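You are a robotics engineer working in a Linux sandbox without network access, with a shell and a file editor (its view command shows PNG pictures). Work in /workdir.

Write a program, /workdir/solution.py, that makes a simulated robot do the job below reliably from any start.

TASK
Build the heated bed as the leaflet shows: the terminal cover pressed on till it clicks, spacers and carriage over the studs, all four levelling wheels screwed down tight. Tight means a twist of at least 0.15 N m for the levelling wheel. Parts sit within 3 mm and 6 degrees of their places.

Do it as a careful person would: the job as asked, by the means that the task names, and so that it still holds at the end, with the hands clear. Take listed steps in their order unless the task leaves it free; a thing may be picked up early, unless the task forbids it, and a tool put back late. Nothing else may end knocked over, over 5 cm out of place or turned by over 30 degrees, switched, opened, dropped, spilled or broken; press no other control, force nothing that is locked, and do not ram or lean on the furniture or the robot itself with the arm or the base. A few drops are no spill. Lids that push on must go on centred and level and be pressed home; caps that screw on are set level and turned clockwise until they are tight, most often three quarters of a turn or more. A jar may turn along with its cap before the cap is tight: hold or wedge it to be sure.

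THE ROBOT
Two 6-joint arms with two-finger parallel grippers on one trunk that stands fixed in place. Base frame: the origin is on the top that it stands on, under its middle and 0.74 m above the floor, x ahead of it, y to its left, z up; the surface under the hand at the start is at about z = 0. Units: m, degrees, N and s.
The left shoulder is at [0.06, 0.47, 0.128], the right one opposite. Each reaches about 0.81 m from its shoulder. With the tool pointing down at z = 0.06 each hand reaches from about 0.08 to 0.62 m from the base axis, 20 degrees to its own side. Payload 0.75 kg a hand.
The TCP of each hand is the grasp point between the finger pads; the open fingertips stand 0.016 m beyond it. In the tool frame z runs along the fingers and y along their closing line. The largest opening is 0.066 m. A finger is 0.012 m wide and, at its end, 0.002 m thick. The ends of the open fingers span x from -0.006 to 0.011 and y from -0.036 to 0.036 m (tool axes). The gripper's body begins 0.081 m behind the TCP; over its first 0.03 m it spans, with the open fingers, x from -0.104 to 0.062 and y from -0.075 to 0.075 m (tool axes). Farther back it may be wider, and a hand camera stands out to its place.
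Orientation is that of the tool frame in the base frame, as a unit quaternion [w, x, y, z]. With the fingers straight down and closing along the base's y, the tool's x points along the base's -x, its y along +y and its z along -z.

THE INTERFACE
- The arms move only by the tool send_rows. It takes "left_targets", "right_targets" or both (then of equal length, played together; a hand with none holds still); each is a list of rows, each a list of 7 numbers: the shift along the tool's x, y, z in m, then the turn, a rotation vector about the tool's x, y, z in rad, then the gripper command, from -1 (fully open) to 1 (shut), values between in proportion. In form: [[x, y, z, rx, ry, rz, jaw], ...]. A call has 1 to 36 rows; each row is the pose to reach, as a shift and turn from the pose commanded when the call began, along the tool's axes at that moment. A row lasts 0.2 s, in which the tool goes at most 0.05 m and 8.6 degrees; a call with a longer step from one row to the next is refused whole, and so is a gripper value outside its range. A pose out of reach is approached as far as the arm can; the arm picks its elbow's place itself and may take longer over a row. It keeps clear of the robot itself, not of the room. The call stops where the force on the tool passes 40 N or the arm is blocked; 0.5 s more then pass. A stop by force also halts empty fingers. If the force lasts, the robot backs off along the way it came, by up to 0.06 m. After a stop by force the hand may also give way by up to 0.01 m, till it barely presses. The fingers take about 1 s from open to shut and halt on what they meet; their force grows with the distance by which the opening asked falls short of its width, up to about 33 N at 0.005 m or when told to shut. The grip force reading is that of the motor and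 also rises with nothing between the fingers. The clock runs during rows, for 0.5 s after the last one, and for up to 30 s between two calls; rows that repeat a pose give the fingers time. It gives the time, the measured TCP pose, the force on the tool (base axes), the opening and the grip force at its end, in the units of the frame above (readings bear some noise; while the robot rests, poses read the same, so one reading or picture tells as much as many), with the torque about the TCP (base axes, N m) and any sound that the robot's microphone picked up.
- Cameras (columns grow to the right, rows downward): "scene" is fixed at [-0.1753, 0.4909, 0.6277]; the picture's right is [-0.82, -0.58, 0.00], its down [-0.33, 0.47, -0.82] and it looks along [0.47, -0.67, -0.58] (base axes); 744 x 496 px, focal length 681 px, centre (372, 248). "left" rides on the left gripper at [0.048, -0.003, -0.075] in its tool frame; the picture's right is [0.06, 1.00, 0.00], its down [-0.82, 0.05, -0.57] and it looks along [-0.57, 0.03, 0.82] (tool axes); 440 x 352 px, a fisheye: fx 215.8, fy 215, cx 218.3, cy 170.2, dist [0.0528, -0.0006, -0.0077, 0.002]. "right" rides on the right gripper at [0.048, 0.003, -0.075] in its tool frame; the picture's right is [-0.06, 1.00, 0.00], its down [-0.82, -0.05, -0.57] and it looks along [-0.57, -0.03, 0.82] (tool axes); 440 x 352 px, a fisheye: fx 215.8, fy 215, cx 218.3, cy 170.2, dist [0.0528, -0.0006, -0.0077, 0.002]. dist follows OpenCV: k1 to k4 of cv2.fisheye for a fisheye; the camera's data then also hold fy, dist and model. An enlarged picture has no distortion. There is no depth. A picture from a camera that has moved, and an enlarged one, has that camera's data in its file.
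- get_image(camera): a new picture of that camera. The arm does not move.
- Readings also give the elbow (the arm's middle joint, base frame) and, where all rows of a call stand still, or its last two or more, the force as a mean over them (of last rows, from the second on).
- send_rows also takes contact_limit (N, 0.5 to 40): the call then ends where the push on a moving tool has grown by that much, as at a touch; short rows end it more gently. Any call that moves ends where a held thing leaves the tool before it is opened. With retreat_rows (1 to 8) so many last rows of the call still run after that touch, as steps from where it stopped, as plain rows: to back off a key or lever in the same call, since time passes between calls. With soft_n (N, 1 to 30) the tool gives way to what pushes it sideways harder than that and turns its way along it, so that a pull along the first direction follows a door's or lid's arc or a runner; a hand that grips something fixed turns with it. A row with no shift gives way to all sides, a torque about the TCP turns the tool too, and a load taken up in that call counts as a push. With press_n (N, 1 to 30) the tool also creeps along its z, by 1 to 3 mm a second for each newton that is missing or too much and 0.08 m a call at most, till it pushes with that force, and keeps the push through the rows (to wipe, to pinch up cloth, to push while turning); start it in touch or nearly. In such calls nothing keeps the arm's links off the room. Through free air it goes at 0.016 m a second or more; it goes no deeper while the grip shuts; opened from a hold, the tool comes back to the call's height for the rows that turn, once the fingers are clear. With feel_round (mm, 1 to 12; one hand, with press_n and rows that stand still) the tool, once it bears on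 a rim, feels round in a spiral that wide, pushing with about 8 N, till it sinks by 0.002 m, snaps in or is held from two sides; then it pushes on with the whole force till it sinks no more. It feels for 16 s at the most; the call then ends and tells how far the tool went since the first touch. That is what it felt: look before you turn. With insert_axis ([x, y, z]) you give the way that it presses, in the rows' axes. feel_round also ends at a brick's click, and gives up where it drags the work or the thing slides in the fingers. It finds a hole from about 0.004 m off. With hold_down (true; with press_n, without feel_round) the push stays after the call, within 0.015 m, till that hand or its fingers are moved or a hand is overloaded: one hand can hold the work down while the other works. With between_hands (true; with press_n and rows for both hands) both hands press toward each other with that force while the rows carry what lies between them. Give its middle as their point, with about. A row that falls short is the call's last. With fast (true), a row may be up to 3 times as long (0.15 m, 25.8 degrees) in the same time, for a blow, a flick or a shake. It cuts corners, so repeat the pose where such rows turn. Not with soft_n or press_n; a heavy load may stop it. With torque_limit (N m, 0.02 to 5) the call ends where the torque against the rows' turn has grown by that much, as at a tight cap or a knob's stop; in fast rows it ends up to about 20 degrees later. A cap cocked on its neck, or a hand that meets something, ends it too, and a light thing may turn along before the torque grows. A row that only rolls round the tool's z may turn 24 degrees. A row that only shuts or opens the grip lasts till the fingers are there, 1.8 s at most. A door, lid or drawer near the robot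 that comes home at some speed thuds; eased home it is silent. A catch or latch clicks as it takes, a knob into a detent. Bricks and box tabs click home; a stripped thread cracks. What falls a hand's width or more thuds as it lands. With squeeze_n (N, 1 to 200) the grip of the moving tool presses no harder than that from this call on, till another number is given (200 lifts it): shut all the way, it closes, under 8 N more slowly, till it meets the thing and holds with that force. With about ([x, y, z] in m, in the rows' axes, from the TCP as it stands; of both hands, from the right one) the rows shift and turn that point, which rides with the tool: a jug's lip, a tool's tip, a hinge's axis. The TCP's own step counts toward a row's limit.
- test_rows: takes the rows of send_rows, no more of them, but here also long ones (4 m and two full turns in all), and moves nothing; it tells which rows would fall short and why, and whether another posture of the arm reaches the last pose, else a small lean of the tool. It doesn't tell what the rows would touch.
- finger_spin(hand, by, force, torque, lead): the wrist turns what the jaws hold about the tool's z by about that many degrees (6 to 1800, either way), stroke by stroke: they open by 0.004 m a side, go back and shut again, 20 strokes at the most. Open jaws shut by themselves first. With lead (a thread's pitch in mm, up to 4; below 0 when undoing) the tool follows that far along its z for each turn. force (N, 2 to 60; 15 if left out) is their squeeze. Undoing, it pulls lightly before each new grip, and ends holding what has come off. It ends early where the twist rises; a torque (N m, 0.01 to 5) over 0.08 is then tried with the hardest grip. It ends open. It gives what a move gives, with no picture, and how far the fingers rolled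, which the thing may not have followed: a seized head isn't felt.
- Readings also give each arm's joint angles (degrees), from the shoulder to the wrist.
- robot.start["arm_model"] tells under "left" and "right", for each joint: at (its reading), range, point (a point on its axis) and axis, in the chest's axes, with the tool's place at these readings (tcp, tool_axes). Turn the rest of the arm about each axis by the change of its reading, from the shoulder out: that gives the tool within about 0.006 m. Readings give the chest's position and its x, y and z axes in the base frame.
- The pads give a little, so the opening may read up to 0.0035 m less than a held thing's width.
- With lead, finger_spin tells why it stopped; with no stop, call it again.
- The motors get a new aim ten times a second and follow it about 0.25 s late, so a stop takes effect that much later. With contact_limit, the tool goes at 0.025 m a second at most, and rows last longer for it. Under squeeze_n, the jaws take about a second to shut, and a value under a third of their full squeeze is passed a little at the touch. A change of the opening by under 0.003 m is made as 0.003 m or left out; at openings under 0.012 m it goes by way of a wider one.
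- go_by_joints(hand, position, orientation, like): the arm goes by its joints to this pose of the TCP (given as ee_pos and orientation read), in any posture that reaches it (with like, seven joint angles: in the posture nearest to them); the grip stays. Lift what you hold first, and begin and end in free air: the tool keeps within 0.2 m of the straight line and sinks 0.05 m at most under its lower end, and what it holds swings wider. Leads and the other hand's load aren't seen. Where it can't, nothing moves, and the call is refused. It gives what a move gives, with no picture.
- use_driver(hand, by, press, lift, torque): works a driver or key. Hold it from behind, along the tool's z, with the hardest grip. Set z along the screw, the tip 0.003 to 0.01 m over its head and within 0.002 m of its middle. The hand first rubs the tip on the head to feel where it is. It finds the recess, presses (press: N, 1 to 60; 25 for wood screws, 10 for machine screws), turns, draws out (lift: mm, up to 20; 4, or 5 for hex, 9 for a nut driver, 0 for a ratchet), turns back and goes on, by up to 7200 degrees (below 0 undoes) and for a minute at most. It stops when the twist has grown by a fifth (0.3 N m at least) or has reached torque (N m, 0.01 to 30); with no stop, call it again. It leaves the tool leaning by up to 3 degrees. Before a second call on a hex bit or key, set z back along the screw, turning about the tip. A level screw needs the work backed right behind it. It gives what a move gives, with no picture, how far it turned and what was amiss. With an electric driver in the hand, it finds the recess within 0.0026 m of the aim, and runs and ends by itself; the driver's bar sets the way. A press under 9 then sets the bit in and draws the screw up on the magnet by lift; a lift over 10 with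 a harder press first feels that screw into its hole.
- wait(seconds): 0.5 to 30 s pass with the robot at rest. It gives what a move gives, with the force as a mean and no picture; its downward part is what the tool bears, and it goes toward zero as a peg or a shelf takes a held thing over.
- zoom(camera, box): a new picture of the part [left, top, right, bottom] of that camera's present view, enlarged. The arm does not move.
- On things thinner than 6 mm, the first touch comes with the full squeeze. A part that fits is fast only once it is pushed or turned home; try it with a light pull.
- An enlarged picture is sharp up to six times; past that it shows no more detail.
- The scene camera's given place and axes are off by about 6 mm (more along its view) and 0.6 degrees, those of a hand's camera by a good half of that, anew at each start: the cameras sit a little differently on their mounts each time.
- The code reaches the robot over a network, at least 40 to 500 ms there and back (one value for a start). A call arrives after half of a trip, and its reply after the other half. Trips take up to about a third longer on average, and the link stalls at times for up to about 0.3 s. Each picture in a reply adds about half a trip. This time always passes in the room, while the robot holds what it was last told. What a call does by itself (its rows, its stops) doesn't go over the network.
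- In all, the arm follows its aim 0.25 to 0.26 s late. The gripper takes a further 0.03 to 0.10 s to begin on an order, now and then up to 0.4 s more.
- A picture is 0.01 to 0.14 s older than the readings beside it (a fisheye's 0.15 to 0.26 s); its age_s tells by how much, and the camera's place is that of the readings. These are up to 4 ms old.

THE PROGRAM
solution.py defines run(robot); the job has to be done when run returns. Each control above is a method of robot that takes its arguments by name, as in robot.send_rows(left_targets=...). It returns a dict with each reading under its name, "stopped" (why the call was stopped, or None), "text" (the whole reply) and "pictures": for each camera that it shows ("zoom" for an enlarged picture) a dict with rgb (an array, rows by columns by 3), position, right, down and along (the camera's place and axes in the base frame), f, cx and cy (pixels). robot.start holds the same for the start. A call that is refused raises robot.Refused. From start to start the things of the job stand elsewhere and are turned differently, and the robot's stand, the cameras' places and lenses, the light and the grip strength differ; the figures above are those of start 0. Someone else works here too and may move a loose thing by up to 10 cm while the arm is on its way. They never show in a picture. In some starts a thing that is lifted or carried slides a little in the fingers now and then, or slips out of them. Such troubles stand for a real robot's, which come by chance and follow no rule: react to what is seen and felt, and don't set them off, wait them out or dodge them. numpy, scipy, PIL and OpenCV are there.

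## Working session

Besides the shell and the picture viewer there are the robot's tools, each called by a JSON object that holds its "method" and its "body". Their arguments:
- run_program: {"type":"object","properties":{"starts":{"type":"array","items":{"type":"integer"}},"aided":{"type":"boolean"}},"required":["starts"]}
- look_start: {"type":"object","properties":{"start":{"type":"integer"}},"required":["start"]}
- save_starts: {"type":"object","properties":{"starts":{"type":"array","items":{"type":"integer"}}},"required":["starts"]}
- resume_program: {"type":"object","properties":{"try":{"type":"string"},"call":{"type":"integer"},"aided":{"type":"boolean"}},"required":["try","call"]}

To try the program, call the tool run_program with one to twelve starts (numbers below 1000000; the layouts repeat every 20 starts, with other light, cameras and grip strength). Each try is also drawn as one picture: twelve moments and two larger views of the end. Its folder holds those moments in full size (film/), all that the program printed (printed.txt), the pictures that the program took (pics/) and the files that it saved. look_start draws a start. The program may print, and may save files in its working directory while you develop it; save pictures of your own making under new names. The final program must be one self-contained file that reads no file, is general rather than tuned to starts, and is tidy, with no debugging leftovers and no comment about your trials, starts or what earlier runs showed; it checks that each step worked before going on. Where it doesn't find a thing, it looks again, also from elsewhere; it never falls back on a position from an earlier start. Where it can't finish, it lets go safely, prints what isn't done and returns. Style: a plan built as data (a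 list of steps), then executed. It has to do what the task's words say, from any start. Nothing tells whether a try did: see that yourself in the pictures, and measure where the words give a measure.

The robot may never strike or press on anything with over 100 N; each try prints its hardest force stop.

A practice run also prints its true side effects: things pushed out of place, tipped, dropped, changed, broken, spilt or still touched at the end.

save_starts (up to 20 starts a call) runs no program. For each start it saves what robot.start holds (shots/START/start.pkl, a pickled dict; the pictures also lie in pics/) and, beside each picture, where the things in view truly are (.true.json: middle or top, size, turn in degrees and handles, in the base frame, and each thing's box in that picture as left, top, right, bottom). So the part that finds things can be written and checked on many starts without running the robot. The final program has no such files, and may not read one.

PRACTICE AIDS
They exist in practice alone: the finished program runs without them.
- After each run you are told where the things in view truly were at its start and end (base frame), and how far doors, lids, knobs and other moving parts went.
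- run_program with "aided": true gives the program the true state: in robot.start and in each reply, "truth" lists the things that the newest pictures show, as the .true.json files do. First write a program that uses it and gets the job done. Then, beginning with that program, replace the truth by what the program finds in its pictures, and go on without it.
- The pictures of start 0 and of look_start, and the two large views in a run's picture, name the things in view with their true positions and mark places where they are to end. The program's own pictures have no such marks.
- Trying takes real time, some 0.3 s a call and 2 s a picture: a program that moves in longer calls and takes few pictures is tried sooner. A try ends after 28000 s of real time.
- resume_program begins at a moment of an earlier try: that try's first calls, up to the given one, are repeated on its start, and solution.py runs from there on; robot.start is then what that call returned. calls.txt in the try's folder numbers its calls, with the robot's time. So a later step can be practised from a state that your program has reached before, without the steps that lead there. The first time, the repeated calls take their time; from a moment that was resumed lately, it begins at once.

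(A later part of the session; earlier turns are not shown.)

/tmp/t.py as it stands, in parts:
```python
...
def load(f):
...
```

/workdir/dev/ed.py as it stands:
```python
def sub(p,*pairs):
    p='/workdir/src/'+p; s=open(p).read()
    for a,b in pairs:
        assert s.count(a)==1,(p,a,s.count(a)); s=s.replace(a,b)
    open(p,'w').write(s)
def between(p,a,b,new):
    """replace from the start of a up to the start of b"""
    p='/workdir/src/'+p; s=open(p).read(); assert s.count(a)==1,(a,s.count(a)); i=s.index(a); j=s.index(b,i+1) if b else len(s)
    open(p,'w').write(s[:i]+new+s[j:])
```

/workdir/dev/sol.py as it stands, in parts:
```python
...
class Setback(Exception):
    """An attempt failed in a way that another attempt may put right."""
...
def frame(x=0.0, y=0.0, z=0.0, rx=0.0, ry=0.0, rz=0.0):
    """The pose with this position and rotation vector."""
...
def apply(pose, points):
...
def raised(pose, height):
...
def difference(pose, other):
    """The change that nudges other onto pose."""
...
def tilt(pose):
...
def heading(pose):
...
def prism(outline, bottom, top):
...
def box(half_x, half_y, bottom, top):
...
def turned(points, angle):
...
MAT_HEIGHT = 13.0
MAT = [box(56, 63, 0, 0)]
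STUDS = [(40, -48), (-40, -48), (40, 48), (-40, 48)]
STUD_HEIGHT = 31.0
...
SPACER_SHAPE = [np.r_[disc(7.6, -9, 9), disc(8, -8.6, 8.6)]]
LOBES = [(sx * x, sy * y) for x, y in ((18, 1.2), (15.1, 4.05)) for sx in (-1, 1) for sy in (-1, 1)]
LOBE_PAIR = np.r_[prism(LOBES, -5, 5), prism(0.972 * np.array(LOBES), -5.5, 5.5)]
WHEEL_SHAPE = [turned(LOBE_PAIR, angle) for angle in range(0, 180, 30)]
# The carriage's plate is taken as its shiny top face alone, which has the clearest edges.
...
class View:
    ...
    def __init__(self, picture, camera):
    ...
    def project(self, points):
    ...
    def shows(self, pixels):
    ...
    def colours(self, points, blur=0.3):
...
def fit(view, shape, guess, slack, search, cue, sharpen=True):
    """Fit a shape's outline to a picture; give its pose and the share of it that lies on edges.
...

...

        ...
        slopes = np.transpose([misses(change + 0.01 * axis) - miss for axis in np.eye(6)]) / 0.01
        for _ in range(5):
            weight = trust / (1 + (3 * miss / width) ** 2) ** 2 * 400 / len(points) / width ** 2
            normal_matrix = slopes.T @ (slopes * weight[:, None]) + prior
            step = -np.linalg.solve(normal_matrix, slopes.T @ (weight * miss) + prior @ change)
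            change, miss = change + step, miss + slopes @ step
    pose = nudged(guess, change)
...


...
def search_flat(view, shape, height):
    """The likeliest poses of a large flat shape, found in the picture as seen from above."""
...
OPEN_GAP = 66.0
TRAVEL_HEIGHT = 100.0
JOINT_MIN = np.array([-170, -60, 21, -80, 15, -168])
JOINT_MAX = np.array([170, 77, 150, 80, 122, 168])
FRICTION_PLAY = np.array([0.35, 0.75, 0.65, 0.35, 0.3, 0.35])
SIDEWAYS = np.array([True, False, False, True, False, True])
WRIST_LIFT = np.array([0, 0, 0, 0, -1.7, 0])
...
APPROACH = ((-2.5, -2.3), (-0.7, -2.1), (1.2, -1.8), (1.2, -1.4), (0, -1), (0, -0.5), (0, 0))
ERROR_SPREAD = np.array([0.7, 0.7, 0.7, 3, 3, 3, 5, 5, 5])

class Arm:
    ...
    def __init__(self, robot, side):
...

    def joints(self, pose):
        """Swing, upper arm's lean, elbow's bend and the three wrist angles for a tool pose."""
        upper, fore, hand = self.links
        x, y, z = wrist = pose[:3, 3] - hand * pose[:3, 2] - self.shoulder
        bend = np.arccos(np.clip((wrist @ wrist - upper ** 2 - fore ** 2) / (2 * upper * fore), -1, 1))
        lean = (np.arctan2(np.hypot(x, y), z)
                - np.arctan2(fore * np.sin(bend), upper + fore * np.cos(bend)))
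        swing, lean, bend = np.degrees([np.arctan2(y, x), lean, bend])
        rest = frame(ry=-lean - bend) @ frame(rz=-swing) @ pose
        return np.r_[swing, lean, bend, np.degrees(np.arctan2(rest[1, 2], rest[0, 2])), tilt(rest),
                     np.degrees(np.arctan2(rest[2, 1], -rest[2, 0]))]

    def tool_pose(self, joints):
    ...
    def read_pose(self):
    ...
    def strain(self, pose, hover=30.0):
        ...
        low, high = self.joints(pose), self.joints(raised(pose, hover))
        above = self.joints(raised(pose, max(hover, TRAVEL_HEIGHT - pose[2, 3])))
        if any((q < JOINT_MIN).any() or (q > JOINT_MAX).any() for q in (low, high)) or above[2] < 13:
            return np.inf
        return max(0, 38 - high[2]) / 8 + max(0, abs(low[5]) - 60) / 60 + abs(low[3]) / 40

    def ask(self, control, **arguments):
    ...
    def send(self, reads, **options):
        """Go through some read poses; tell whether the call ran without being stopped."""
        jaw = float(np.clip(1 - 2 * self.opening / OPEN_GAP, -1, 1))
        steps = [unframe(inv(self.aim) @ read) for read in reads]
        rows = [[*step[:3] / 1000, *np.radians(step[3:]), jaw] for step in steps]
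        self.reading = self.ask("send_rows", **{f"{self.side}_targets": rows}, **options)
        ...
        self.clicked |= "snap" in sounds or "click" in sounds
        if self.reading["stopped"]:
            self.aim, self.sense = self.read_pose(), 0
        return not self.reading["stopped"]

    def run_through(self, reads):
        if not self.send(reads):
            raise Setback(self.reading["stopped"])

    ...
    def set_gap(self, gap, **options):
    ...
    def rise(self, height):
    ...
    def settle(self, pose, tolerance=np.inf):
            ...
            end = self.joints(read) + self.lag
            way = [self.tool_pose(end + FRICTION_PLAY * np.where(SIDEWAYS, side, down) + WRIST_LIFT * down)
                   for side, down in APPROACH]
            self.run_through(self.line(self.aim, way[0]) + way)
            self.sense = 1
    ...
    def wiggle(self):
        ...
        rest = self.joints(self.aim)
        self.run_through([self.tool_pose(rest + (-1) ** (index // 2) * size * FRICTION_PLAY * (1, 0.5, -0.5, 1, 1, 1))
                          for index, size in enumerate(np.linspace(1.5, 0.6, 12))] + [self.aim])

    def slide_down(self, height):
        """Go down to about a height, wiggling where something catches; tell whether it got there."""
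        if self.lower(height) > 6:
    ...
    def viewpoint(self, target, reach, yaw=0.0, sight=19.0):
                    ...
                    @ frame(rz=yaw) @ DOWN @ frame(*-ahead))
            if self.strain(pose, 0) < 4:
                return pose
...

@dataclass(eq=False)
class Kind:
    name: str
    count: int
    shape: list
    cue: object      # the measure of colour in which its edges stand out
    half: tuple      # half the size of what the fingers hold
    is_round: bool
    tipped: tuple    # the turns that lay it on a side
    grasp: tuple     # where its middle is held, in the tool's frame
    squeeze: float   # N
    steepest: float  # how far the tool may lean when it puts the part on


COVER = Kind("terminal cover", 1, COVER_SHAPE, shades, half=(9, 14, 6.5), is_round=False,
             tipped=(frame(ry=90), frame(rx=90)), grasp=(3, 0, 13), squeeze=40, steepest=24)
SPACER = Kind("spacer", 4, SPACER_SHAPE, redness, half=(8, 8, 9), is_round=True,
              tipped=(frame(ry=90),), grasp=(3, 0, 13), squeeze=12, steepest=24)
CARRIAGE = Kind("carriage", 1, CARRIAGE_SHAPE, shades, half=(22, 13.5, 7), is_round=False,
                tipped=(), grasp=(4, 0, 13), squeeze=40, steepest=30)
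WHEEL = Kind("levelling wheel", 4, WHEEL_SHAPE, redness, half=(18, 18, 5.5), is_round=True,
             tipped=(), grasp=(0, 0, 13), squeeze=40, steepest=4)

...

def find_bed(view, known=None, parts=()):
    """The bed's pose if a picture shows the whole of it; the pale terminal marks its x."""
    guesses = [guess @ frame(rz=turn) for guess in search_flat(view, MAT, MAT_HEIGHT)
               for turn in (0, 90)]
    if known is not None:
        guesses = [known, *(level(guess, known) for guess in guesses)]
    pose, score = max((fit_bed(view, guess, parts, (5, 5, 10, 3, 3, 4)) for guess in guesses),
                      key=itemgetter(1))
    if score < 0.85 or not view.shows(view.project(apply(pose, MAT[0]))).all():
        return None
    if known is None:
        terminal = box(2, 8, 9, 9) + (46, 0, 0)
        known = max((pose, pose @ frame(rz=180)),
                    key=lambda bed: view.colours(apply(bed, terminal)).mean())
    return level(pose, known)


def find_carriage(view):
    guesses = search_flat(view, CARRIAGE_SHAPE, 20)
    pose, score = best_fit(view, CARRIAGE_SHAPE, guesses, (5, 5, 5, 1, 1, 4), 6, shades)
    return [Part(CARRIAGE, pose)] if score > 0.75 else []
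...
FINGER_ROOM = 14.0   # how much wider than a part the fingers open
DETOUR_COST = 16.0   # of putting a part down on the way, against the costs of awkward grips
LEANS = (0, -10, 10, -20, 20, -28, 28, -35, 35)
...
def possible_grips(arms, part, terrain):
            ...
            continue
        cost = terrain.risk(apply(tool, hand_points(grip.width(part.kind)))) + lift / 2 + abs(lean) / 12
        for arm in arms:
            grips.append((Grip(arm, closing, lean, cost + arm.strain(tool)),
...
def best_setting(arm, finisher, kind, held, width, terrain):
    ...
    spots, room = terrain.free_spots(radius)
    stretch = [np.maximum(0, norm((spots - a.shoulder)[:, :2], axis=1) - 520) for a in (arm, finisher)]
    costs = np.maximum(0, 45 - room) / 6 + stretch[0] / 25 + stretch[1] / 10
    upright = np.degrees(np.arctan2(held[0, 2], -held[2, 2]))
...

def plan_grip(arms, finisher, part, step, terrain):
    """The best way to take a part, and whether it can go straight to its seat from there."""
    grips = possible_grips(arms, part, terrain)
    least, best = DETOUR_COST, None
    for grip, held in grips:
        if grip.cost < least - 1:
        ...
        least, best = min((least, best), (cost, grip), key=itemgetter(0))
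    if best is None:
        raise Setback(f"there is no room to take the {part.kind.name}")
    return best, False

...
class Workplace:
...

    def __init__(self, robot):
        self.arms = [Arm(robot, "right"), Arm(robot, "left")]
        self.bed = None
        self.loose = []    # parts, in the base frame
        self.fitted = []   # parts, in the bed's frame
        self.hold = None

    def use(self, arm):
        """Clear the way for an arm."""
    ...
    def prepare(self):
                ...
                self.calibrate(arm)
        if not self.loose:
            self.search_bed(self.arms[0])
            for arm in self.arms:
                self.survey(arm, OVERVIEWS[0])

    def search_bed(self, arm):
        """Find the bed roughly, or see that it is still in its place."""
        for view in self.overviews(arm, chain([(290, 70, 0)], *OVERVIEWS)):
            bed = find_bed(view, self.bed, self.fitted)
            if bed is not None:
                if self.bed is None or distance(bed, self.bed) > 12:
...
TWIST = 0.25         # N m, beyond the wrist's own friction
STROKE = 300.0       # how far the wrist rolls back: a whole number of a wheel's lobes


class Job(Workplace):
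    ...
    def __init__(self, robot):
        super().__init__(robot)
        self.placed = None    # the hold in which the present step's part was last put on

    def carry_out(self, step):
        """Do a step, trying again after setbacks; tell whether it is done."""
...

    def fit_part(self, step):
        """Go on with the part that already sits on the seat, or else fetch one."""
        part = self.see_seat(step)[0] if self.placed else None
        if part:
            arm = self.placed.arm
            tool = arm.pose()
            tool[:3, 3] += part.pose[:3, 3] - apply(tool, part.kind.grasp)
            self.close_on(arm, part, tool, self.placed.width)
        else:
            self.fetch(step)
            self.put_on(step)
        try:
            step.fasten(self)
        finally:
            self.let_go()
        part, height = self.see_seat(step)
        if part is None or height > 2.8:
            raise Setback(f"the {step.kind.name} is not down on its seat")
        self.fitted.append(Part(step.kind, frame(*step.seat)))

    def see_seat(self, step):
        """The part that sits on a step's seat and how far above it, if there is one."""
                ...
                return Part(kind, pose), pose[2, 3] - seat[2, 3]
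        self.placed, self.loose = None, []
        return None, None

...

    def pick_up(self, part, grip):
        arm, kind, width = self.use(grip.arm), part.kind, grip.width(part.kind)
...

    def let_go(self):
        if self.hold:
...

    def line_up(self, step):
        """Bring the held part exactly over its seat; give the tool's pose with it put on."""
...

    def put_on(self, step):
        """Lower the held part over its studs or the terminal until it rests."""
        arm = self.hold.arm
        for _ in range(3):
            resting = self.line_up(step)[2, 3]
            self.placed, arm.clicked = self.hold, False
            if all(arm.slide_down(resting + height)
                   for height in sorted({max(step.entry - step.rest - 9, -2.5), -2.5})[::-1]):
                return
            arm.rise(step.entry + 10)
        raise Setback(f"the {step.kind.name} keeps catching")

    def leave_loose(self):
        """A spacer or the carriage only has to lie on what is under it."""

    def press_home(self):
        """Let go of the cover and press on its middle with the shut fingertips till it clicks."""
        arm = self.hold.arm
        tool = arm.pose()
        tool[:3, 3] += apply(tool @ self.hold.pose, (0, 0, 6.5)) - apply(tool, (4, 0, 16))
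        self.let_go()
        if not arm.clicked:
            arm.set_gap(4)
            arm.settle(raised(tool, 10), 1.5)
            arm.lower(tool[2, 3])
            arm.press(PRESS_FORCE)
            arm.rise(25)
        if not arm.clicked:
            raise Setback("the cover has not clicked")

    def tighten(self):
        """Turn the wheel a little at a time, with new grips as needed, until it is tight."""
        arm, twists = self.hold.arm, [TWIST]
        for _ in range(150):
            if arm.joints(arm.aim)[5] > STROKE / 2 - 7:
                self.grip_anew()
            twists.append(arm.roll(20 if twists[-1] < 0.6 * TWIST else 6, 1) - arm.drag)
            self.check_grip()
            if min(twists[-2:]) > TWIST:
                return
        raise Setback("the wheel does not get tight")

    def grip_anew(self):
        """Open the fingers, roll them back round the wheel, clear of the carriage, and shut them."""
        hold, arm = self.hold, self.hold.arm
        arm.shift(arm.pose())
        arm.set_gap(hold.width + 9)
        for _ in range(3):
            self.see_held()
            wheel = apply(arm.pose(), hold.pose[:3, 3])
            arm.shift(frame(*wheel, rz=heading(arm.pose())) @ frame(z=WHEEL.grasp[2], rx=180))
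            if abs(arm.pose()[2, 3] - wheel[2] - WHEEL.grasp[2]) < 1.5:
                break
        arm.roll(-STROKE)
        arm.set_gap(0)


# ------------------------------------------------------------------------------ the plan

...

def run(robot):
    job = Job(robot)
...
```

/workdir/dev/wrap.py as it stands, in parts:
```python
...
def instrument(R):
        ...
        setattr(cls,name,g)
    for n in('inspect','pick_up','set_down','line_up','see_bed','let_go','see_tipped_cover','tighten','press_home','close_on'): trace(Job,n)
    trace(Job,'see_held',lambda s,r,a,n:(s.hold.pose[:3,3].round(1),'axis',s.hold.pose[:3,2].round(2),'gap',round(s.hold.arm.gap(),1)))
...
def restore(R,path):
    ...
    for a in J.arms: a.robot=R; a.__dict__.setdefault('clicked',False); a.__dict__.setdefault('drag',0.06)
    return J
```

```bash
cd /workdir && ls runs | tr '\n' ' '; grep -l finger_spin runs/*/log.txt runs/*/printed.txt 2>/dev/null; grep -h finger_spin runs/*/log.txt | cut -c1-330 | head -20
```

```text
002_start3 003_start19 004_start19 004_start2 005_start19 005_start2 006_start1 006_start4 006_start7 007_start1 007_start4 007_start7 008_start0 008_start13 008_start14 008_start8 009_start0 009_start8 010_start1 010_start8 011_start0 012_start1 012_start2 012_start3 013_start3 014_start3 015_start3 016_start3 017_start0 017_start13 017_start8 018_start0 019_start0 020_start0 021_start1 021_start2 021_start5 021_start6 runs/014_start3/log.txt
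#228 t=458 finger_spin hand=right by=360 force=15 torque=0.3 lead=0.8 [ 392.8 -108.4   54.1] F [-1.3 -1.6  0.8] Tz 0.05 gap 65.8 0.1 fingers rolled: 186.0 strokes: 5
#231 t=525 finger_spin hand=right by=360 force=15 torque=0.3 lead=0.8 [ 395.6 -105.9   50.5] F [2.5 3.1 0.2] Tz -0.01 gap 65.8 0.0 fingers rolled: 3.0 strokes: 3
#234 t=594 finger_spin hand=right by=360 force=15 torque=0.3 lead=0.8 [ 394.5 -105.7   51.2] F [2.6 3.1 1.3] Tz 0.04 gap 65.8 0.0 fingers rolled: 3.0 strokes: 3
#237 t=659 finger_spin hand=right by=360 force=15 torque=0.3 lead=0.8 [ 398.1 -108.    49.3] F [-2.1 -1.   2.7] Tz 0.02 gap 66.1 0.0 fingers rolled: 3.0 strokes: 3
```

```bash
cd /workdir && cat dev/tw.py; ls runs/021*; grep -n -i "out of reach" runs/021*/log.txt | cut -c1-400 | head
```

```text
"""compact view of the wheel strokes in a log: tw.py RUN [stud] [v]"""
import sys,re
on=False; row=[]; want=sys.argv[2] if len(sys.argv)>2 else ''; verbose=len(sys.argv)>3
def flush():
    if row: print('    '+' '.join(row)); row.clear()
for l in open(f'/workdir/runs/{sys.argv[1]}/log.txt'):
    m=re.match(r'#(\d+) t=\d+ send_rows ([LR])(\d+) .*?\[(.*?)\] F \[(.*?)\] Tz (\S+) gap (\S+) (\S+)(.*)',l)
    if l.startswith('====='): flush(); on='wheel' in l and want in l; on and print(l.strip())
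    if not on: continue
    if m:
        p=[float(x) for x in m[4].split()]; F=[float(x) for x in m[5].split()]
        if p[2]>64 or p[2]<40: continue
        if m[3]=='2' and float(m[7])<40:
            row.append(f'{float(m[6])*100:.0f}'+(f'({F[0]:.0f},{F[1]:.0f},{F[2]:.0f})' if verbose else '')+(' STOP' if 'stopped' in m[9] else ''))
        elif verbose: flush(); print(f'#{m[1]} {m[2]}{m[3]}',p,F,m[6],m[7],m[9][:80] if 'stopped' in m[9] or 'heard' in m[9] else '')
    elif l.startswith(('**','  = see_seat','> wiggle')): flush(); print(l.strip()[:120])
    elif l.startswith('  = see_held') and float(l.split()[-1])>40: flush(); print(re.sub(r'\s+',' ',l.strip()))
flush()
runs/021_start1:
calls.txt
ck
film
film.png
fits
log.txt
pics
printed.txt
solution.py

runs/021_start2:
calls.txt
ck
film
film.png
fits
log.txt
pics
printed.txt
solution.py

runs/021_start5:
calls.txt
ck
film
film.png
fits
log.txt
pics
printed.txt
solution.py

runs/021_start6:
calls.txt
ck
film
film.png
fits
log.txt
pics
printed.txt
solution.py
runs/021_start2/log.txt:1193:#818 t=1247 send_rows R14 [394.4  -0.3  89.9] F [-4.  -4.1 -1.4] Tz -0.03 gap 65.6 0.1 right hand out of reach, approached as far as the arm can: row 1 (row 1: the arm is stretched; short by 0.006 m and 0.0 degrees)
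runs/021_start2/log.txt:1196:#820 t=1250 send_rows R7 [394.2   0.1  90.8] F [-1.1 -0.7 -1.2] Tz -0.05 gap 65.6 0.0 right hand out of reach, approached as far as the arm can: row 2 (row 2: the arm is stretched; short by 0.024 m and 0.0 degrees)
runs/021_start2/log.txt:1212:#831 t=1280 send_rows R21 [359.5  24.3  87.4] F [ 0.5  1.2 -0.9] Tz 0.08 gap 65.6 0.1 right hand out of reach, approached as far as the arm can: row 19 (row 19: the arm is stretched; short by 0.012 m and 2.0 degrees)
runs/021_start2/log.txt:1213:#832 t=1281 send_rows R3 [360.1  25.9  93.4] F [-3.  -6.4  0.2] Tz 0.05 gap 65.6 0.0 right hand out of reach, approached as far as the arm can: row 1 (row 1: the arm is stretched; short by 0.013 m and 2.0 degrees)
runs/021_start6/log.txt:1056:#711 t=972 send_rows R9 [413.4 -13.1  99.9] F [-2.  -2.8  1.7] Tz 0.1 gap 50.5 0.1 right hand out of reach, approached as far as the arm can: row 7 (row 7: the arm is stretched; short by 0.002 m and 4.0 degrees)
```

```bash
cd /workdir && python3 dev/tw.py 021_start1 | cut -c1-200; python3 - <<'E'
import pickle,json,glob,numpy as np
s=pickle.load(open('shots/0/start.pkl','rb'))
print(s['arm_model']['right']['range'])
for k in range(20):
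    try:
        t=json.load(open(glob.glob(f'shots/{k}/pics/*scene*.true.json')[0]))
    except Exception as e: print(k,e); continue
    L=t if isinstance(t,list) else t.get('things',t)
    if k==0: print([x.get('name') for x in L])
    print(k,[(x['name'][:12],np.round(np.array(x.get('middle',x.get('top')))*1e3).astype(int).tolist()[:2],x.get('turn')) for x in L if 'bed' in x['name'] or 'stud' in x['name']][:3])
E
```

```text
===== screw a wheel down on stud 1
    8 8 6 9 6
= see_held [ 0.7 0.2 12.7] axis [ 0. 0.01 -1. ] gap 44.7
= see_held [ 0.7 0.2 11.2] axis [-0. 0.01 -1. ] gap 44.7
    12 6 12 11 11 11 7 7 5 11 9 5 8 6 6
= see_held [-0.1 -0.2 12.3] axis [ 0. 0. -1.] gap 45.2
    7 9 10 6 8 12 13 11 13 7 9 7 11 8 7
= see_held [ 1. 0.4 12.4] axis [-0. 0. -1.] gap 45.5
    13 10 8 5 8 9 9 7 10 10 9 10 9 7 7
= see_held [ 0.3 0.3 12.8] axis [-0. -0. -1.] gap 45.4
    6 5 11 6 5 5 7 8 9 6 7 7 8 7 8
= see_held [-0. -0.6 13.6] axis [-0. -0. -1.] gap 45.4
    9 7 10 10 14 11 13 25 32 37 32 41 50
= see_seat -0.2
===== screw a wheel down on stud 2
    9 7 7 4 8 8 10 11 16 12 10 14 10 7 6 7
= see_held [ 0.8 0.3 11.7] axis [ 0.01 0. -1. ] gap 45.1
= see_held [-0.8 -0.6 16.7] axis [ 0.01 0. -1. ] gap 45.1
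    7 5 12 15 8 8 8 10 11 4 3 7 6 8 3
= see_held [-0.2 0.2 13.2] axis [ 0. 0. -1.] gap 44.7
    10 9 5 9 10 10 11 12 8 12 10 8 7 6 6
= see_held [ 0.7 0.3 12.6] axis [-0. 0. -1.] gap 45.2
    12 5 1 9 9 8 9 13 6 10 6 8 1 10 6
= see_held [ 0.8 0.2 12.1] axis [-0. -0. -1.] gap 45.4
    11 8 7 7 10 7 10 15 7 11 13 24 31 41 49
= see_seat 0.0
===== screw a wheel down on stud 3
    12 9 10 9 9 8 10 7
= see_held [-1. -1.4 10.8] axis [ 0.01 0.01 -1. ] gap 45.2
= see_held [-0.2 -1.1 16.2] axis [ 0.01 0.01 -1. ] gap 45.2
= see_held [-0.2 -0.6 13.2] axis [ 0.01 0. -1. ] gap 45.2
    6 6 12 8 7 10 10 6 10 9 8 8 5 6 9
= see_held [1.1 0.3 8.9] axis [ 0.01 0. -1. ] gap 45.4
    9 10 5 13 9 5 7 9 9 12 12 8 9 10 7
= see_held [-0.9 -0.5 11. ] axis [ 0.02 0.01 -1. ] gap 45.5
    8 11 7 7 8 12 14 8 11 11 5 9 9 7 11
= see_held [ 0. -0.1 13.1] axis [ 0.01 0.01 -1. ] gap 45.2
= see_held [ 0.8 -0.2 11.6] axis [ 0.01 0. -1. ] gap 45.2
= see_held [ 0.1 -0.6 15.7] axis [ 0.01 0. -1. ] gap 45.2
    6 4 10 8 5 10 9 5 6 8 5 7 11 11 6
= see_held [-0.4 -0.7 10.4] axis [ 0.01 0. -1. ] gap 45.4
= see_held [ 0.3 -0.4 15. ] axis [ 0.01 0. -1. ] gap 45.4
    7 3 8 13 24 29 42 43
= see_seat -0.2
===== screw a wheel down on stud 4
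    6 9 5 6 11 9 7 10 10 8 11
= see_held [ 0.6 -0.1 11.5] axis [ 0.01 0.01 -1. ] gap 44.8
= see_held [-0.4 -0.4 15.2] axis [ 0.01 0.01 -1. ] gap 44.8
    10 6 6 14 12 10 10 10 11 6 7 7 8 8 5
= see_held [-1.5 -1. 16.7] axis [ 0.01 0.01 -1. ] gap 45.2
    8 12 8 14 9 10 9 7 6 10 7 7 7 8 12
= see_held [-0.2 -0.6 12.4] axis [ 0.01 0.01 -1. ] gap 45.4
    8 11 10 12 12 13 8 8 8 12 12 10 9 10 7
= see_held [ 0.1 0.1 14.7] axis [ 0.01 0.01 -1. ] gap 44.7
= see_held [ 1. 1.3 11.6] axis [ 0.01 0.01 -1. ] gap 44.7
= see_held [-0.8 0.2 15.7] axis [ 0.01 0.01 -1. ] gap 44.7
    12 13 11 7 12 11 10 9 7 8 7 8 8 10 10
= see_held [-1.7 -0.8 12.7] axis [ 0.01 0.02 -1. ] gap 45.2
    9 23 29 34 42
= see_seat -0.2
** SAY The bed is built.
[[-175.0, 175.0], [-104.0, 70.0], [0.0, 0.0], [2.0, 178.0], [-175.0, 175.0], [-105.0, 126.0], [-175.0, 175.0]]
['silicone spacer', 'silicone spacer', 'silicone spacer', 'silicone spacer', 'bed carriage', 'terminal cover', 'levelling wheel', 'levelling wheel', 'levelling wheel', 'levelling wheel', 'heated bed', 'bed kit board', 'teal t-shirt', 'washing tub', 'heated bed leaflet']Traceback (most recent call last):
  File "<stdin>", line 10, in <module>
TypeError: unsupported operand type(s) for *: 'NoneType' and 'float'
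```

```bash
cd /workdir && python3 - <<'E'
import pickle,json,glob,numpy as np
for k in range(20):
    t=json.load(open(glob.glob(f'shots/{k}/pics/*scene*.true.json')[0]))
    L=t if isinstance(t,list) else t.get('things',t)
    def p(x): 
        v=x.get('middle') or x.get('top'); return np.round(np.array(v)*1e3).astype(int).tolist()[:2]
    print(k,[(x['name'][:8],p(x),x.get('turn')) for x in L if x['name'] in('heated bed','bed carriage','terminal cover')], [p(x) for x in L if 'wheel' in x['name']])
E
python3 - <<'E'
import sys,pickle; sys.path.insert(0,'/workdir/dev')
import numpy as np, sol
for k in (0,3,7):
    s=pickle.load(open(f'/workdir/shots/{k}/start.pkl','rb'))
    class R: start=s
    for side in ('left','right'):
        a=sol.Arm(R,side); print(a.links.round(1),a.shoulder.round(1),a.joints(a.aim).round(1),s[side+'_joint angles'])
E
```

```text
[305.9 300.  199.7] [ 60.2 470.1 128. ] [-49.9  16.6  63.9  -0.  100.7 -49.6] [49.8, 5.3, 0.0, 75.2, 0.1, 100.7, 49.5]
[305.9 300.  199.7] [  59.8 -469.9  128. ] [ 60.8  29.6  47.8  -0.  103.8  60.4] [60.8, 18.4, 0.0, 59.0, 0.1, 103.9, 60.3]
[305.9 300.  199.8] [ 60.3 469.8 128. ] [-42.2  24.4  63.9   0.1  93.  -41.8] [42.1, 13.3, 0.0, 75.0, 0.0, 93.0, 41.8]
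[305.8 300.1 199.7] [  59.9 -470.2  128. ] [ 50.4  19.9  61.2   0.1 100.   50.1] [50.4, 8.7, 0.0, 72.4, 0.1, 100.1, 50.0]
[305.8 300.  199.7] [ 60.  470.1 127.9] [-50.9  21.8  67.5   0.   92.1 -50.4] [50.8, 10.5, 0.0, 78.8, 0.0, 92.0, 50.4]
[305.9 300.  199.7] [  59.6 -469.9  127.9] [ 51.4  25.5  55.3  -0.  100.3  51.2] [51.4, 14.3, 0.0, 66.6, 0.0, 100.3, 51.1]Traceback (most recent call last):
  File "<stdin>", line 7, in <module>
  File "<stdin>", line 6, in p
TypeError: unsupported operand type(s) for *: 'NoneType' and 'float'
```

```bash
cd /workdir && python3 - <<'E'
import pickle,json,glob,numpy as np
for k in range(20):
    t=json.load(open(glob.glob(f'shots/{k}/pics/*scene*.true.json')[0]))
    L=t if isinstance(t,list) else t.get('things',t)
    if k==0: print([x for x in L if x['name']=='heated bed'])
    def p(x):
        for key in x:
            if key not in('name','box') and isinstance(x[key],list) and len(x[key])==3: return np.round(np.array(x[key])*1e3).astype(int).tolist()[:2]
    print(k,[(x['name'][:8],p(x),[v for kk,v in x.items() if 'turn' in kk]) for x in L if x['name'] in('heated bed','bed carriage','terminal cover')], [p(x) for x in L if 'wheel' in x['name']])
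E
```

```text
[{'name': 'heated bed', 'centre': [0.35, -0.06, 0.027], 'size': [0.13, 0.116, 0.034], 'yaw': -90.0, 'tilt': 0, 'foot_top_z': [0.01, 0.044], 'box': [234, 250, 354, 335]}]
0 [('bed carr', [415, 147], []), ('terminal', [228, 26], []), ('heated b', [350, -60], [])] [[453, -69], [318, -280], [308, 100], [371, -223]]
1 [('bed carr', [390, 120], []), ('terminal', [272, 69], []), ('heated b', [350, -60], [])] [[353, -163], [325, -271], [471, -247], [435, -173]]
2 [('bed carr', [390, 170], []), ('terminal', [236, -219], []), ('heated b', [350, -10], [])] [[453, -171], [443, 47], [451, -48], [379, -145]]
3 [('bed carr', [390, 120], []), ('terminal', [245, -237], []), ('heated b', [350, -60], [])] [[335, -172], [318, -280], [452, -202], [452, -130]]
4 [('bed carr', [361, 119], []), ('terminal', [253, -80], []), ('heated b', [350, -60], [])] [[375, -184], [460, 17], [459, -164], [431, -279]]
5 [('bed carr', [391, 95], []), ('terminal', [210, -77], []), ('heated b', [350, -60], [])] [[470, -267], [311, -194], [311, -260], [403, -280]]
6 [('bed carr', [377, 165], []), ('terminal', [149, 119], []), ('heated b', [350, -60], [])] [[310, -277], [385, -270], [451, -219], [469, -150]]
7 [('bed carr', [376, 94], []), ('terminal', [261, -230], []), ('heated b', [350, -60], [])] [[473, -184], [323, -264], [463, -98], [394, -239]]
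8 [('bed carr', [390, 120], []), ('terminal', [200, -202], []), ('heated b', [350, -60], [])] [[346, -196], [318, -280], [450, -195], [394, -264]]
9 [('bed carr', [419, 128], []), ('terminal', [157, -178], []), ('heated b', [350, -60], [])] [[330, -200], [352, -264], [437, -225], [462, -126]]
10 [('bed carr', [367, 101], []), ('terminal', [240, -218], []), ('heated b', [350, -60], [])] [[337, -171], [318, -280], [415, -200], [454, -113]]
11 [('bed carr', [355, 114], []), ('terminal', [267, -6], []), ('heated b', [350, -60], [])] [[334, -162], [318, -280], [450, -223], [390, -236]]
12 [('bed carr', [405, 141], []), ('terminal', [259, -238], []), ('heated b', [350, -60], [])] [[308, -254], [453, -169], [473, -257], [403, -280]]
13 [('bed carr', [342, 132], []), ('terminal', [217, 30], []), ('heated b', [350, -60], [])] [[452, -50], [458, -190], [444, -109], [467, -248]]
14 [('bed carr', [400, 157], []), ('terminal', [219, -44], []), ('heated b', [350, -60], [])] [[448, -273], [379, -258], [454, -20], [417, -160]]
15 [('bed carr', [390, 159], []), ('terminal', [268, 22], []), ('heated b', [350, -60], [])] [[313, -192], [466, -248], [401, 49], [408, -252]]
16 [('bed carr', [381, 83], []), ('terminal', [244, 33], []), ('heated b', [350, -60], [])] [[467, -274], [329, -177], [447, -184], [391, -194]]
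17 [('bed carr', [356, 94], []), ('terminal', [244, -146], []), ('heated b', [350, -60], [])] [[446, -53], [318, -280], [344, -213], [464, -279]]
18 [('bed carr', [419, 144], []), ('terminal', [227, -178], []), ('heated b', [350, -60], [])] [[330, -200], [379, -260], [415, -200], [445, -119]]
19 [('bed carr', [401, 153], []), ('terminal', [209, 24], []), ('heated b', [350, -60], [])] [[443, -54], [318, -280], [466, -281], [379, -254]]
```

```bash
cd /workdir && cp -r src /tmp/src_before_022 && PYTHONPATH=dev python3 - <<'E'
from ed import *
sub('b_shapes.py',("STUDS = [(40, -48), (-40, -48), (40, 48), (-40, 48)]","STUDS = [(40, 48), (-40, -48), (-40, 48), (40, -48)]"))

sub('d_arm.py',
("JOINT_MIN = np.array([-170, -60, 21, -80, 15, -168])","JOINT_MIN = np.array([-170, -60, 15, -80, 15, -168])"),
("ERROR_SPREAD =","STRAIGHTEST = 12.0   # the least bend of the elbow that is ever asked for\nERROR_SPREAD ="),
('''    def joints(self, pose):
        """Swing, upper arm's lean, elbow's bend and the three wrist angles for a tool pose."""
        upper, fore, hand = self.links
        x, y, z = wrist = pose[:3, 3] - hand * pose[:3, 2] - self.shoulder
        bend = np.arccos(np.clip((wrist @ wrist - upper ** 2 - fore ** 2) / (2 * upper * fore), -1, 1))
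''','''    def joints(self, pose):
        """Swing, upper arm's lean, elbow's bend and the three wrist angles for a tool pose.

        For a pose that lies too far away, the arm points toward it.
        """
        upper, fore, hand = self.links
        x, y, z = wrist = pose[:3, 3] - hand * pose[:3, 2] - self.shoulder
        cosine = (wrist @ wrist - upper ** 2 - fore ** 2) / (2 * upper * fore)
        bend = np.arccos(np.clip(cosine, -1, np.cos(np.radians(STRAIGHTEST))))
'''),
('''        above = self.joints(raised(pose, max(hover, TRAVEL_HEIGHT - pose[2, 3])))
        if any((q < JOINT_MIN).any() or (q > JOINT_MAX).any() for q in (low, high)) or above[2] < 13:
            return np.inf
        return max(0, 38 - high[2]) / 8 + max(0, abs(low[5]) - 60) / 60 + abs(low[3]) / 40
''','''        if any((angles < JOINT_MIN).any() or (angles > JOINT_MAX).any() for angles in (low, high)):
            return np.inf
        return (max(0, 45 - high[2]) / 7) ** 2 + max(0, abs(low[5]) - 60) / 60 + abs(low[3]) / 40
'''),
('''        jaw = float(np.clip(1 - 2 * self.opening / OPEN_GAP, -1, 1))
''','''        jaw = float(np.clip(1 - 2 * self.opening / OPEN_GAP, -1, 1))
        reads = [self.tool_pose(self.joints(read)) for read in reads]
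'''),
('''        if self.reading["stopped"]:
            self.aim, self.sense = self.read_pose(), 0
        return not self.reading["stopped"]
''','''        if self.reading["stopped"] or "out of reach" in self.reading["text"]:
            self.aim, self.sense = self.read_pose(), 0
            return False
        return True
'''),
('''            raise Setback(self.reading["stopped"])''','''            raise Setback(self.reading["stopped"] or "a place is out of reach")'''),
('''            way = [self.tool_pose(end + FRICTION_PLAY * np.where(SIDEWAYS, side, down) + WRIST_LIFT * down)
                   for side, down in APPROACH]
''','''            way = [self.tool_pose(end + FRICTION_PLAY * np.where(SIDEWAYS, side, down)
                                  + WRIST_LIFT * down) for side, down in APPROACH]
'''),
('''        self.run_through([self.tool_pose(rest + (-1) ** (index // 2) * size * FRICTION_PLAY * (1, 0.5, -0.5, 1, 1, 1))
                          for index, size in enumerate(np.linspace(1.5, 0.6, 12))] + [self.aim])
''','''        sizes = np.linspace(1.5, 0.6, 12) * np.tile((1, 1, -1, -1), 3)
        sways = np.outer(sizes, FRICTION_PLAY * (1, 0.5, -0.5, 1, 1, 1))
        self.run_through([self.tool_pose(rest + sway) for sway in sways] + [self.aim])
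'''),
('''        """Go down to about a height, wiggling where something catches; tell whether it got there."""''','''        """Go down to about a height, wiggling if something catches; tell whether it got there."""'''),
("            if self.strain(pose, 0) < 4:","            if self.strain(pose, 0) < 12:"),
)

between('e_parts.py','def find_bed(','def find_carriage','''def find_bed(view, known=None, parts=()):
    """The bed's pose if a picture shows enough of it; the pale terminal marks its x."""
    guesses = [guess @ frame(rz=turn) for guess in search_flat(view, MAT, MAT_HEIGHT)
               for turn in (0, 90)]
    if known is not None:
        guesses = [known, *(level(guess, known) for guess in guesses
                            if abs(guess[:3, 0] @ known[:3, 0]) > 0.8)]
    pose, score = max((fit_bed(view, guess, parts, (5, 5, 10, 3, 3, 4)) for guess in guesses),
                      key=itemgetter(1))
    corners = view.shows(view.project(apply(pose, MAT[0][:4])))
    if score < 0.85 or corners.sum() < (4 if known is None else 3):
        return None
    if known is None:
        terminal = box(2, 8, 9, 9) + (46, 0, 0)
        known = max((pose, pose @ frame(rz=180)),
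                    key=lambda bed: view.colours(apply(bed, terminal)).mean())
    return level(pose, known)


''')

sub('f_plan.py',
("DETOUR_COST = 16.0   # of putting a part down on the way, against the costs of awkward grips","DETOUR_COST = 9.0    # of putting a part down on the way, against the costs of awkward grips"),
('''        cost = terrain.risk(apply(tool, hand_points(grip.width(part.kind)))) + lift / 2 + abs(lean) / 12
''','''        hand = apply(tool, hand_points(grip.width(part.kind)))
        cost = terrain.risk(hand) + lift / 2 + abs(lean) / 12
'''),
('''    stretch = [np.maximum(0, norm((spots - a.shoulder)[:, :2], axis=1) - 520) for a in (arm, finisher)]
''','''    stretch = [np.maximum(0, norm((spots - user.shoulder)[:, :2], axis=1) - 520)
               for user in (arm, finisher)]
'''),
('''def plan_grip(arms, finisher, part, step, terrain):
    """The best way to take a part, and whether it can go straight to its seat from there."""
    grips = possible_grips(arms, part, terrain)
    least, best = DETOUR_COST, None
''','''def plan_grip(arms, finisher, part, step, terrain, detours):
    """The best way to take a part, and whether it can go straight to its seat from there."""
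    grips = possible_grips(arms, part, terrain)
    if not grips:
        raise Setback(f"there is no room to take the {part.kind.name}")
    least, best = grips[0][0].cost + (detours + 1) * DETOUR_COST, None
'''),
('''    if best is None:
        raise Setback(f"there is no room to take the {part.kind.name}")
''','''    if best is None:
        raise Setback(f"there is no room to put the {part.kind.name} down")
'''))

sub('g_workplace.py',
('''        self.hold = None

''','''        self.surveyed = False
        self.hold = None
        self.placed = None   # the hold in which the present step's part was last put on

    def forget(self):
        """Have the table searched anew before the next attempt."""
        self.loose, self.surveyed = [], False

'''),
('''        if not self.loose:
            self.search_bed(self.arms[0])
            for arm in self.arms:
                self.survey(arm, OVERVIEWS[0])
''','''        if not self.surveyed:
            self.search_bed(self.arms[0])
            for arm in self.arms:
                self.survey(arm, OVERVIEWS[0])
            self.surveyed = True
'''),
('''        for view in self.overviews(arm, chain([(290, 70, 0)], *OVERVIEWS)):
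            bed = find_bed(view, self.bed, self.fitted)
''','''        parts = self.fitted + ([Part(self.placed.kind, self.placed.seat)] if self.placed else [])
        for view in self.overviews(arm, chain([(290, 70, 0)], *OVERVIEWS)):
            bed = find_bed(view, self.bed, parts)
'''),
('''        self.loose = []
        raise Setback(f"the {kind.name} has been moved")''','''        self.forget()
        raise Setback(f"the {kind.name} has been moved")'''),
('''            self.loose = []
            raise Setback("the bed's rim''','''            self.forget()
            raise Setback("the bed's rim'''),
)

between('h_job.py','    def __init__(self, robot):','    def carry_out','')
between('h_job.py','    def fit_part(self','    def see_seat','''    def fit_part(self, step):
        """Go on with the part that already sits on the seat, or else fetch one."""
        part = self.see_seat(step)[0] if self.placed else None
        if part:
            self.take_again(part)
            self.slide_on(step, self.placed.seated(self.bed))
        else:
            self.fetch(step)
            self.put_on(step)
        try:
            step.fasten(self)
        finally:
            self.let_go()
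        part, height = self.see_seat(step)
        if part is None or height > step.tolerance:
            raise Setback(f"the {step.kind.name} is not down on its seat")
        self.fitted.append(Part(step.kind, frame(*step.seat)))

''')
sub('h_job.py',
('''        self.placed, self.loose = None, []
        return None, None''','''        self.placed = None
        self.forget()
        return None, None'''),
('''        for _ in range(5):
            part = self.inspect(part)
            grip, direct = plan_grip(self.arms, finisher, part, step, self.terrain(without=part))
            self.pick_up(part, grip)
''','''        for detours in range(5):
            part = self.inspect(part)
            terrain = self.terrain(without=part)
            grip, direct = plan_grip(self.arms, finisher, part, step, terrain, detours)
            self.pick_up(part, grip.arm, grip.tool(part, terrain)[0], grip.width(part.kind))
'''),
('''                self.let_go()
                self.loose = []
''','''                self.let_go()
                self.forget()
'''))
between('h_job.py','    def pick_up(self','    def let_go','''    def pick_up(self, part, arm, tool, width):
        self.use(arm).travel(raised(above(part, tool, width), 35), width + FINGER_ROOM)
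        self.close_on(part, arm, tool, width)
        self.loose.remove(part)
        arm.rise(22)
        self.check_grip()
        self.see_held()

    def take_again(self, part):
        """Shut the fingers on the part that has been put on, with the wrist rolled as it is."""
        arm, tool = self.placed.arm, part.pose @ inv(self.placed.pose)
        if part.kind is WHEEL:
            tool = frame(*part.pose[:3, 3], rz=heading(arm.pose())) @ frame(z=TURNING_GRASP, rx=180)
        self.close_on(part, arm, tool, self.placed.width)
        self.check_grip()
        self.see_held()
        if part.kind is WHEEL and abs(self.hold.pose[2, 3] - TURNING_GRASP) > 3.5:
            self.let_go()
            raise Setback("the fingers have taken the wheel too high or too low")

    def close_on(self, part, arm, tool, width):
        """Come down over a part, look at it once more and shut the fingers on it."""
        kind = part.kind
        arm.settle(raised(above(part, tool, width), 10))
        view = arm.look(part.surroundings(10))
        slack = (4, 4, 2, 0.7, 0.7, 3)
        pose, score = max((fit(view, kind.shape, part.pose, slack, search, kind.cue)
                           for search in (3, 7)), key=itemgetter(1))
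        if score < 0.6:
            raise Setback(f"the {kind.name} has been moved")
        tool, part.pose = pose @ inv(part.pose) @ tool, pose
        arm.settle(above(part, tool, width), 0.7 if kind is WHEEL else 1.2)
        if arm.lower(tool[2, 3]) > 4.5:
            raise Setback("the fingers have landed on something")
        held = right_way_up(kind, inv(arm.pose()) @ pose)
        held[1, 3] = 0
        self.hold = Hold(arm, kind, held, width)
        arm.set_gap(0, squeeze_n=kind.squeeze)

''')
between('h_job.py','    def line_up(self','    def leave_loose','''    def put_on(self, step):
        """Lower the held part over its studs or the terminal until it rests."""
        hold, arm = self.hold, self.hold.arm
        _, hold.seat = best_seating(arm, step, hold.pose, hold.width, self.terrain())
        if hold.seat is None:
            raise Setback(f"the {hold.kind.name} sits badly in the fingers")
        for _ in range(3):
            seated = self.line_up(step)
            self.placed, arm.clicked = hold, False
            if self.slide_on(step, seated):
                return
            arm.rise(step.entry + 10)
        raise Setback(f"the {step.kind.name} keeps catching")

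    def line_up(self, step):
        """Bring the held part exactly over its seat; give the tool's pose with it seated."""
        hold, arm, bed = self.hold, self.hold.arm, self.bed
        arm.travel(raised(hold.seated(bed), step.entry + 35))
        arm.settle(raised(hold.seated(bed), step.entry + 15))
        for attempt in range(5):
            self.check_grip()
            self.see_held()
            if 180 - tilt(hold.pose) > hold.kind.steepest + 3:
                raise Setback(f"the {hold.kind.name} has tilted in the fingers")
            if attempt < 2:
                bed = self.see_bed(arm, self.fitted)
            miss = difference(raised(bed @ hold.seat, step.entry + 3.5), arm.pose() @ hold.pose)
            if attempt and max(norm(miss[:2]), 0 if hold.kind.is_round else abs(miss[5])) < 0.7:
                break
            arm.settle(raised(hold.seated(bed), step.entry + 3.5), 0.55)
        return hold.seated(bed)

    def slide_on(self, step, seated):
        """Slide the held part past where it may catch, then until it rests; tell if it went."""
        arm, resting = self.hold.arm, seated[2, 3] + step.rest - 2.5
        heights = {max(seated[2, 3] + step.entry - 9, resting), resting}
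        return all(arm.slide_down(height) for height in sorted(heights, reverse=True)
                   if height < arm.pose()[2, 3])

''')
between('h_job.py','    def tighten(self','# ------------------------------------------------------------------------------ the plan','''    def tighten(self):
        """Screw the wheel down stroke by stroke, until it is still tight in a fresh grip."""
        arm, was_tight = self.hold.arm, False
        for _ in range(12):
            turn, is_tight = self.stroke()
            if was_tight and is_tight and turn < WIND_UP:
                return
            wheel, was_tight = Part(WHEEL, arm.pose() @ self.hold.pose), is_tight
            self.let_go()
            arm.roll((-60 if is_tight else -WRIST_RANGE) - arm.joints(arm.aim)[5])
            self.take_again(wheel)
        raise Setback("the wheel does not get tight")

    def stroke(self):
        """Turn the wheel, feeling for the twist; give how far it went and whether it is tight."""
        arm, turn, twists = self.hold.arm, 0, [TWIST]
        while arm.joints(arm.aim)[5] < WRIST_RANGE - 10:
            step = 20 if twists[-1] < 0.6 * TWIST else 6
            twists.append(arm.roll(step, 1) - arm.drag)
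            turn += step
            self.check_grip()
            if len(twists) > 2 and min(twists[-2:]) > TWIST:
                return turn, True
        return turn, False


''')
sub('h_job.py',
('''STROKE = 300.0       # how far the wrist rolls back: a whole number of a wheel's lobes
''','''WRIST_RANGE = 155.0  # how far the wrist rolls either way
WIND_UP = 65.0       # how far it may roll until a tight wheel's twist is felt
TURNING_GRASP = 14.5  # a wheel is held this far out, so that the fingertips clear the carriage
'''))
between('h_job.py','@dataclass\nclass Step','def run(robot)','''@dataclass
class Step:
    name: str
    kind: Kind
    seat: tuple        # where the part's middle ends, in the bed's frame
    entry: float       # how far above that it first meets its studs or the terminal
    rest: float        # how far above that it rests until it is fastened
    fasten: object
    tolerance: float   # how far above its seat it may be seen in the end


PLAN = [
    Step("press the terminal cover on", COVER, (46, 0, 6.5), 9, 0.5, Job.press_home, 2.8),
    *(Step(f"put a spacer over stud {number}", SPACER, (x, y, 9), 31, 0, Job.leave_loose, 2.8)
      for number, (x, y) in enumerate(STUDS, 1)),
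    Step("put the carriage over the studs", CARRIAGE, (0, 0, 28), 13, 0, Job.leave_loose, 2.8),
    *(Step(f"screw a wheel down on stud {number}", WHEEL, (x, y, 26.5), 10, 3.3, Job.tighten, 1.6)
      for number, (x, y) in enumerate(STUDS, 1)),
]


''')
E
./build.sh; grep -h "= see_seat" runs/021*/log.txt runs/020*/log.txt | awk '{print $3}' | tr '\n' ' '; awk 'length>100' dev/sol.py
```

```text
-1.3 0.5 0.7 0.4 0.4 0.1 -0.2 0.0 -0.2 -0.2 -1.1 1.1 0.9 1.0 0.3 0.1 0.1 0.6 0.1 -1.1 1.1 0.6 0.7 0.4 -1.1 0.5 0.5 -0.1 0.6 0.1 -0.3 0.5 0.4 0.1 0.1 -0.4 
```

```bash
cd /workdir && PYTHONPATH=dev python3 - <<'E'
from ed import *
sub('h_job.py',
("            arm.roll((-60 if is_tight else -WRIST_RANGE) - arm.joints(arm.aim)[5])\n",
 "            arm.roll(-LOBE * ((arm.joints(arm.aim)[5] + WRIST_RANGE) // LOBE))\n"),
("            self.slide_on(step, self.placed.seated(self.bed))","            self.slide_on(step, self.hold.seated(self.bed))"),
('''        self.close_on(part, arm, tool, self.placed.width)
        self.check_grip()
''','''        self.close_on(part, arm, tool, self.placed.width)
        self.hold.seat = self.placed.seat
        self.check_grip()
'''),
("WRIST_RANGE = 155.0  #","WRIST_RANGE = 162.0  #"),
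("[5] < WRIST_RANGE - 10:","[5] < WRIST_RANGE - 17:"))
sub('b_shapes.py',("WHEEL_SHAPE = [turned(LOBE_PAIR, angle) for angle in range(0, 180, 30)]","LOBE = 30   # the angle from one of a wheel's lobes to the next\nWHEEL_SHAPE = [turned(LOBE_PAIR, angle) for angle in range(0, 180, LOBE)]"),
("LOBES = [(sx * x, sy * y) for x, y in ((18, 1.2), (15.1, 4.05)) for sx in (-1, 1) for sy in (-1, 1)]","LOBES = np.vstack([box(18, 1.2, 0, 0), box(15.1, 4.05, 0, 0)])[:, :2]"),
("prism(0.972 * np.array(LOBES), -5.5, 5.5)","prism(0.972 * LOBES, -5.5, 5.5)"),
("LOBES = np.vstack([box(18, 1.2, 0, 0), box(15.1, 4.05, 0, 0)])[:, :2]","LOBES = np.r_[box(18, 1.2, 0, 0)[:4, :2], box(15.1, 4.05, 0, 0)[:4, :2]]"))
s=open('/workdir/dev/wrap.py').read()
s=s.replace("'tighten','press_home','close_on'): trace(Job,n)","'tighten','press_home','close_on','take_again'): trace(Job,n)\n    trace(Job,'stroke',lambda s,r,a,n:r)")
s=s.replace("    return J\n","    J.__dict__.setdefault('surveyed',True)\n    return J\n")
open('/workdir/dev/wrap.py','w').write(s)
s=open('/workdir/dev/tw.py').read()
s=s.replace("and float(l.split()[-1])>40","and float(l.split()[-1])>30").replace("'  = see_seat',","'  = see_seat','  = stroke',")
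open('/workdir/dev/tw.py','w').write(s)
E
./build.sh; python3 -c "import sys; sys.path.insert(0,'dev'); import wrap"; cat solution.py; python3 -m pyflakes dev/sol.py 2>/dev/null | head
```

```text
import sys; sys.path.insert(0,'/workdir/dev')
from wrap import main
def run(robot): main(robot)
```

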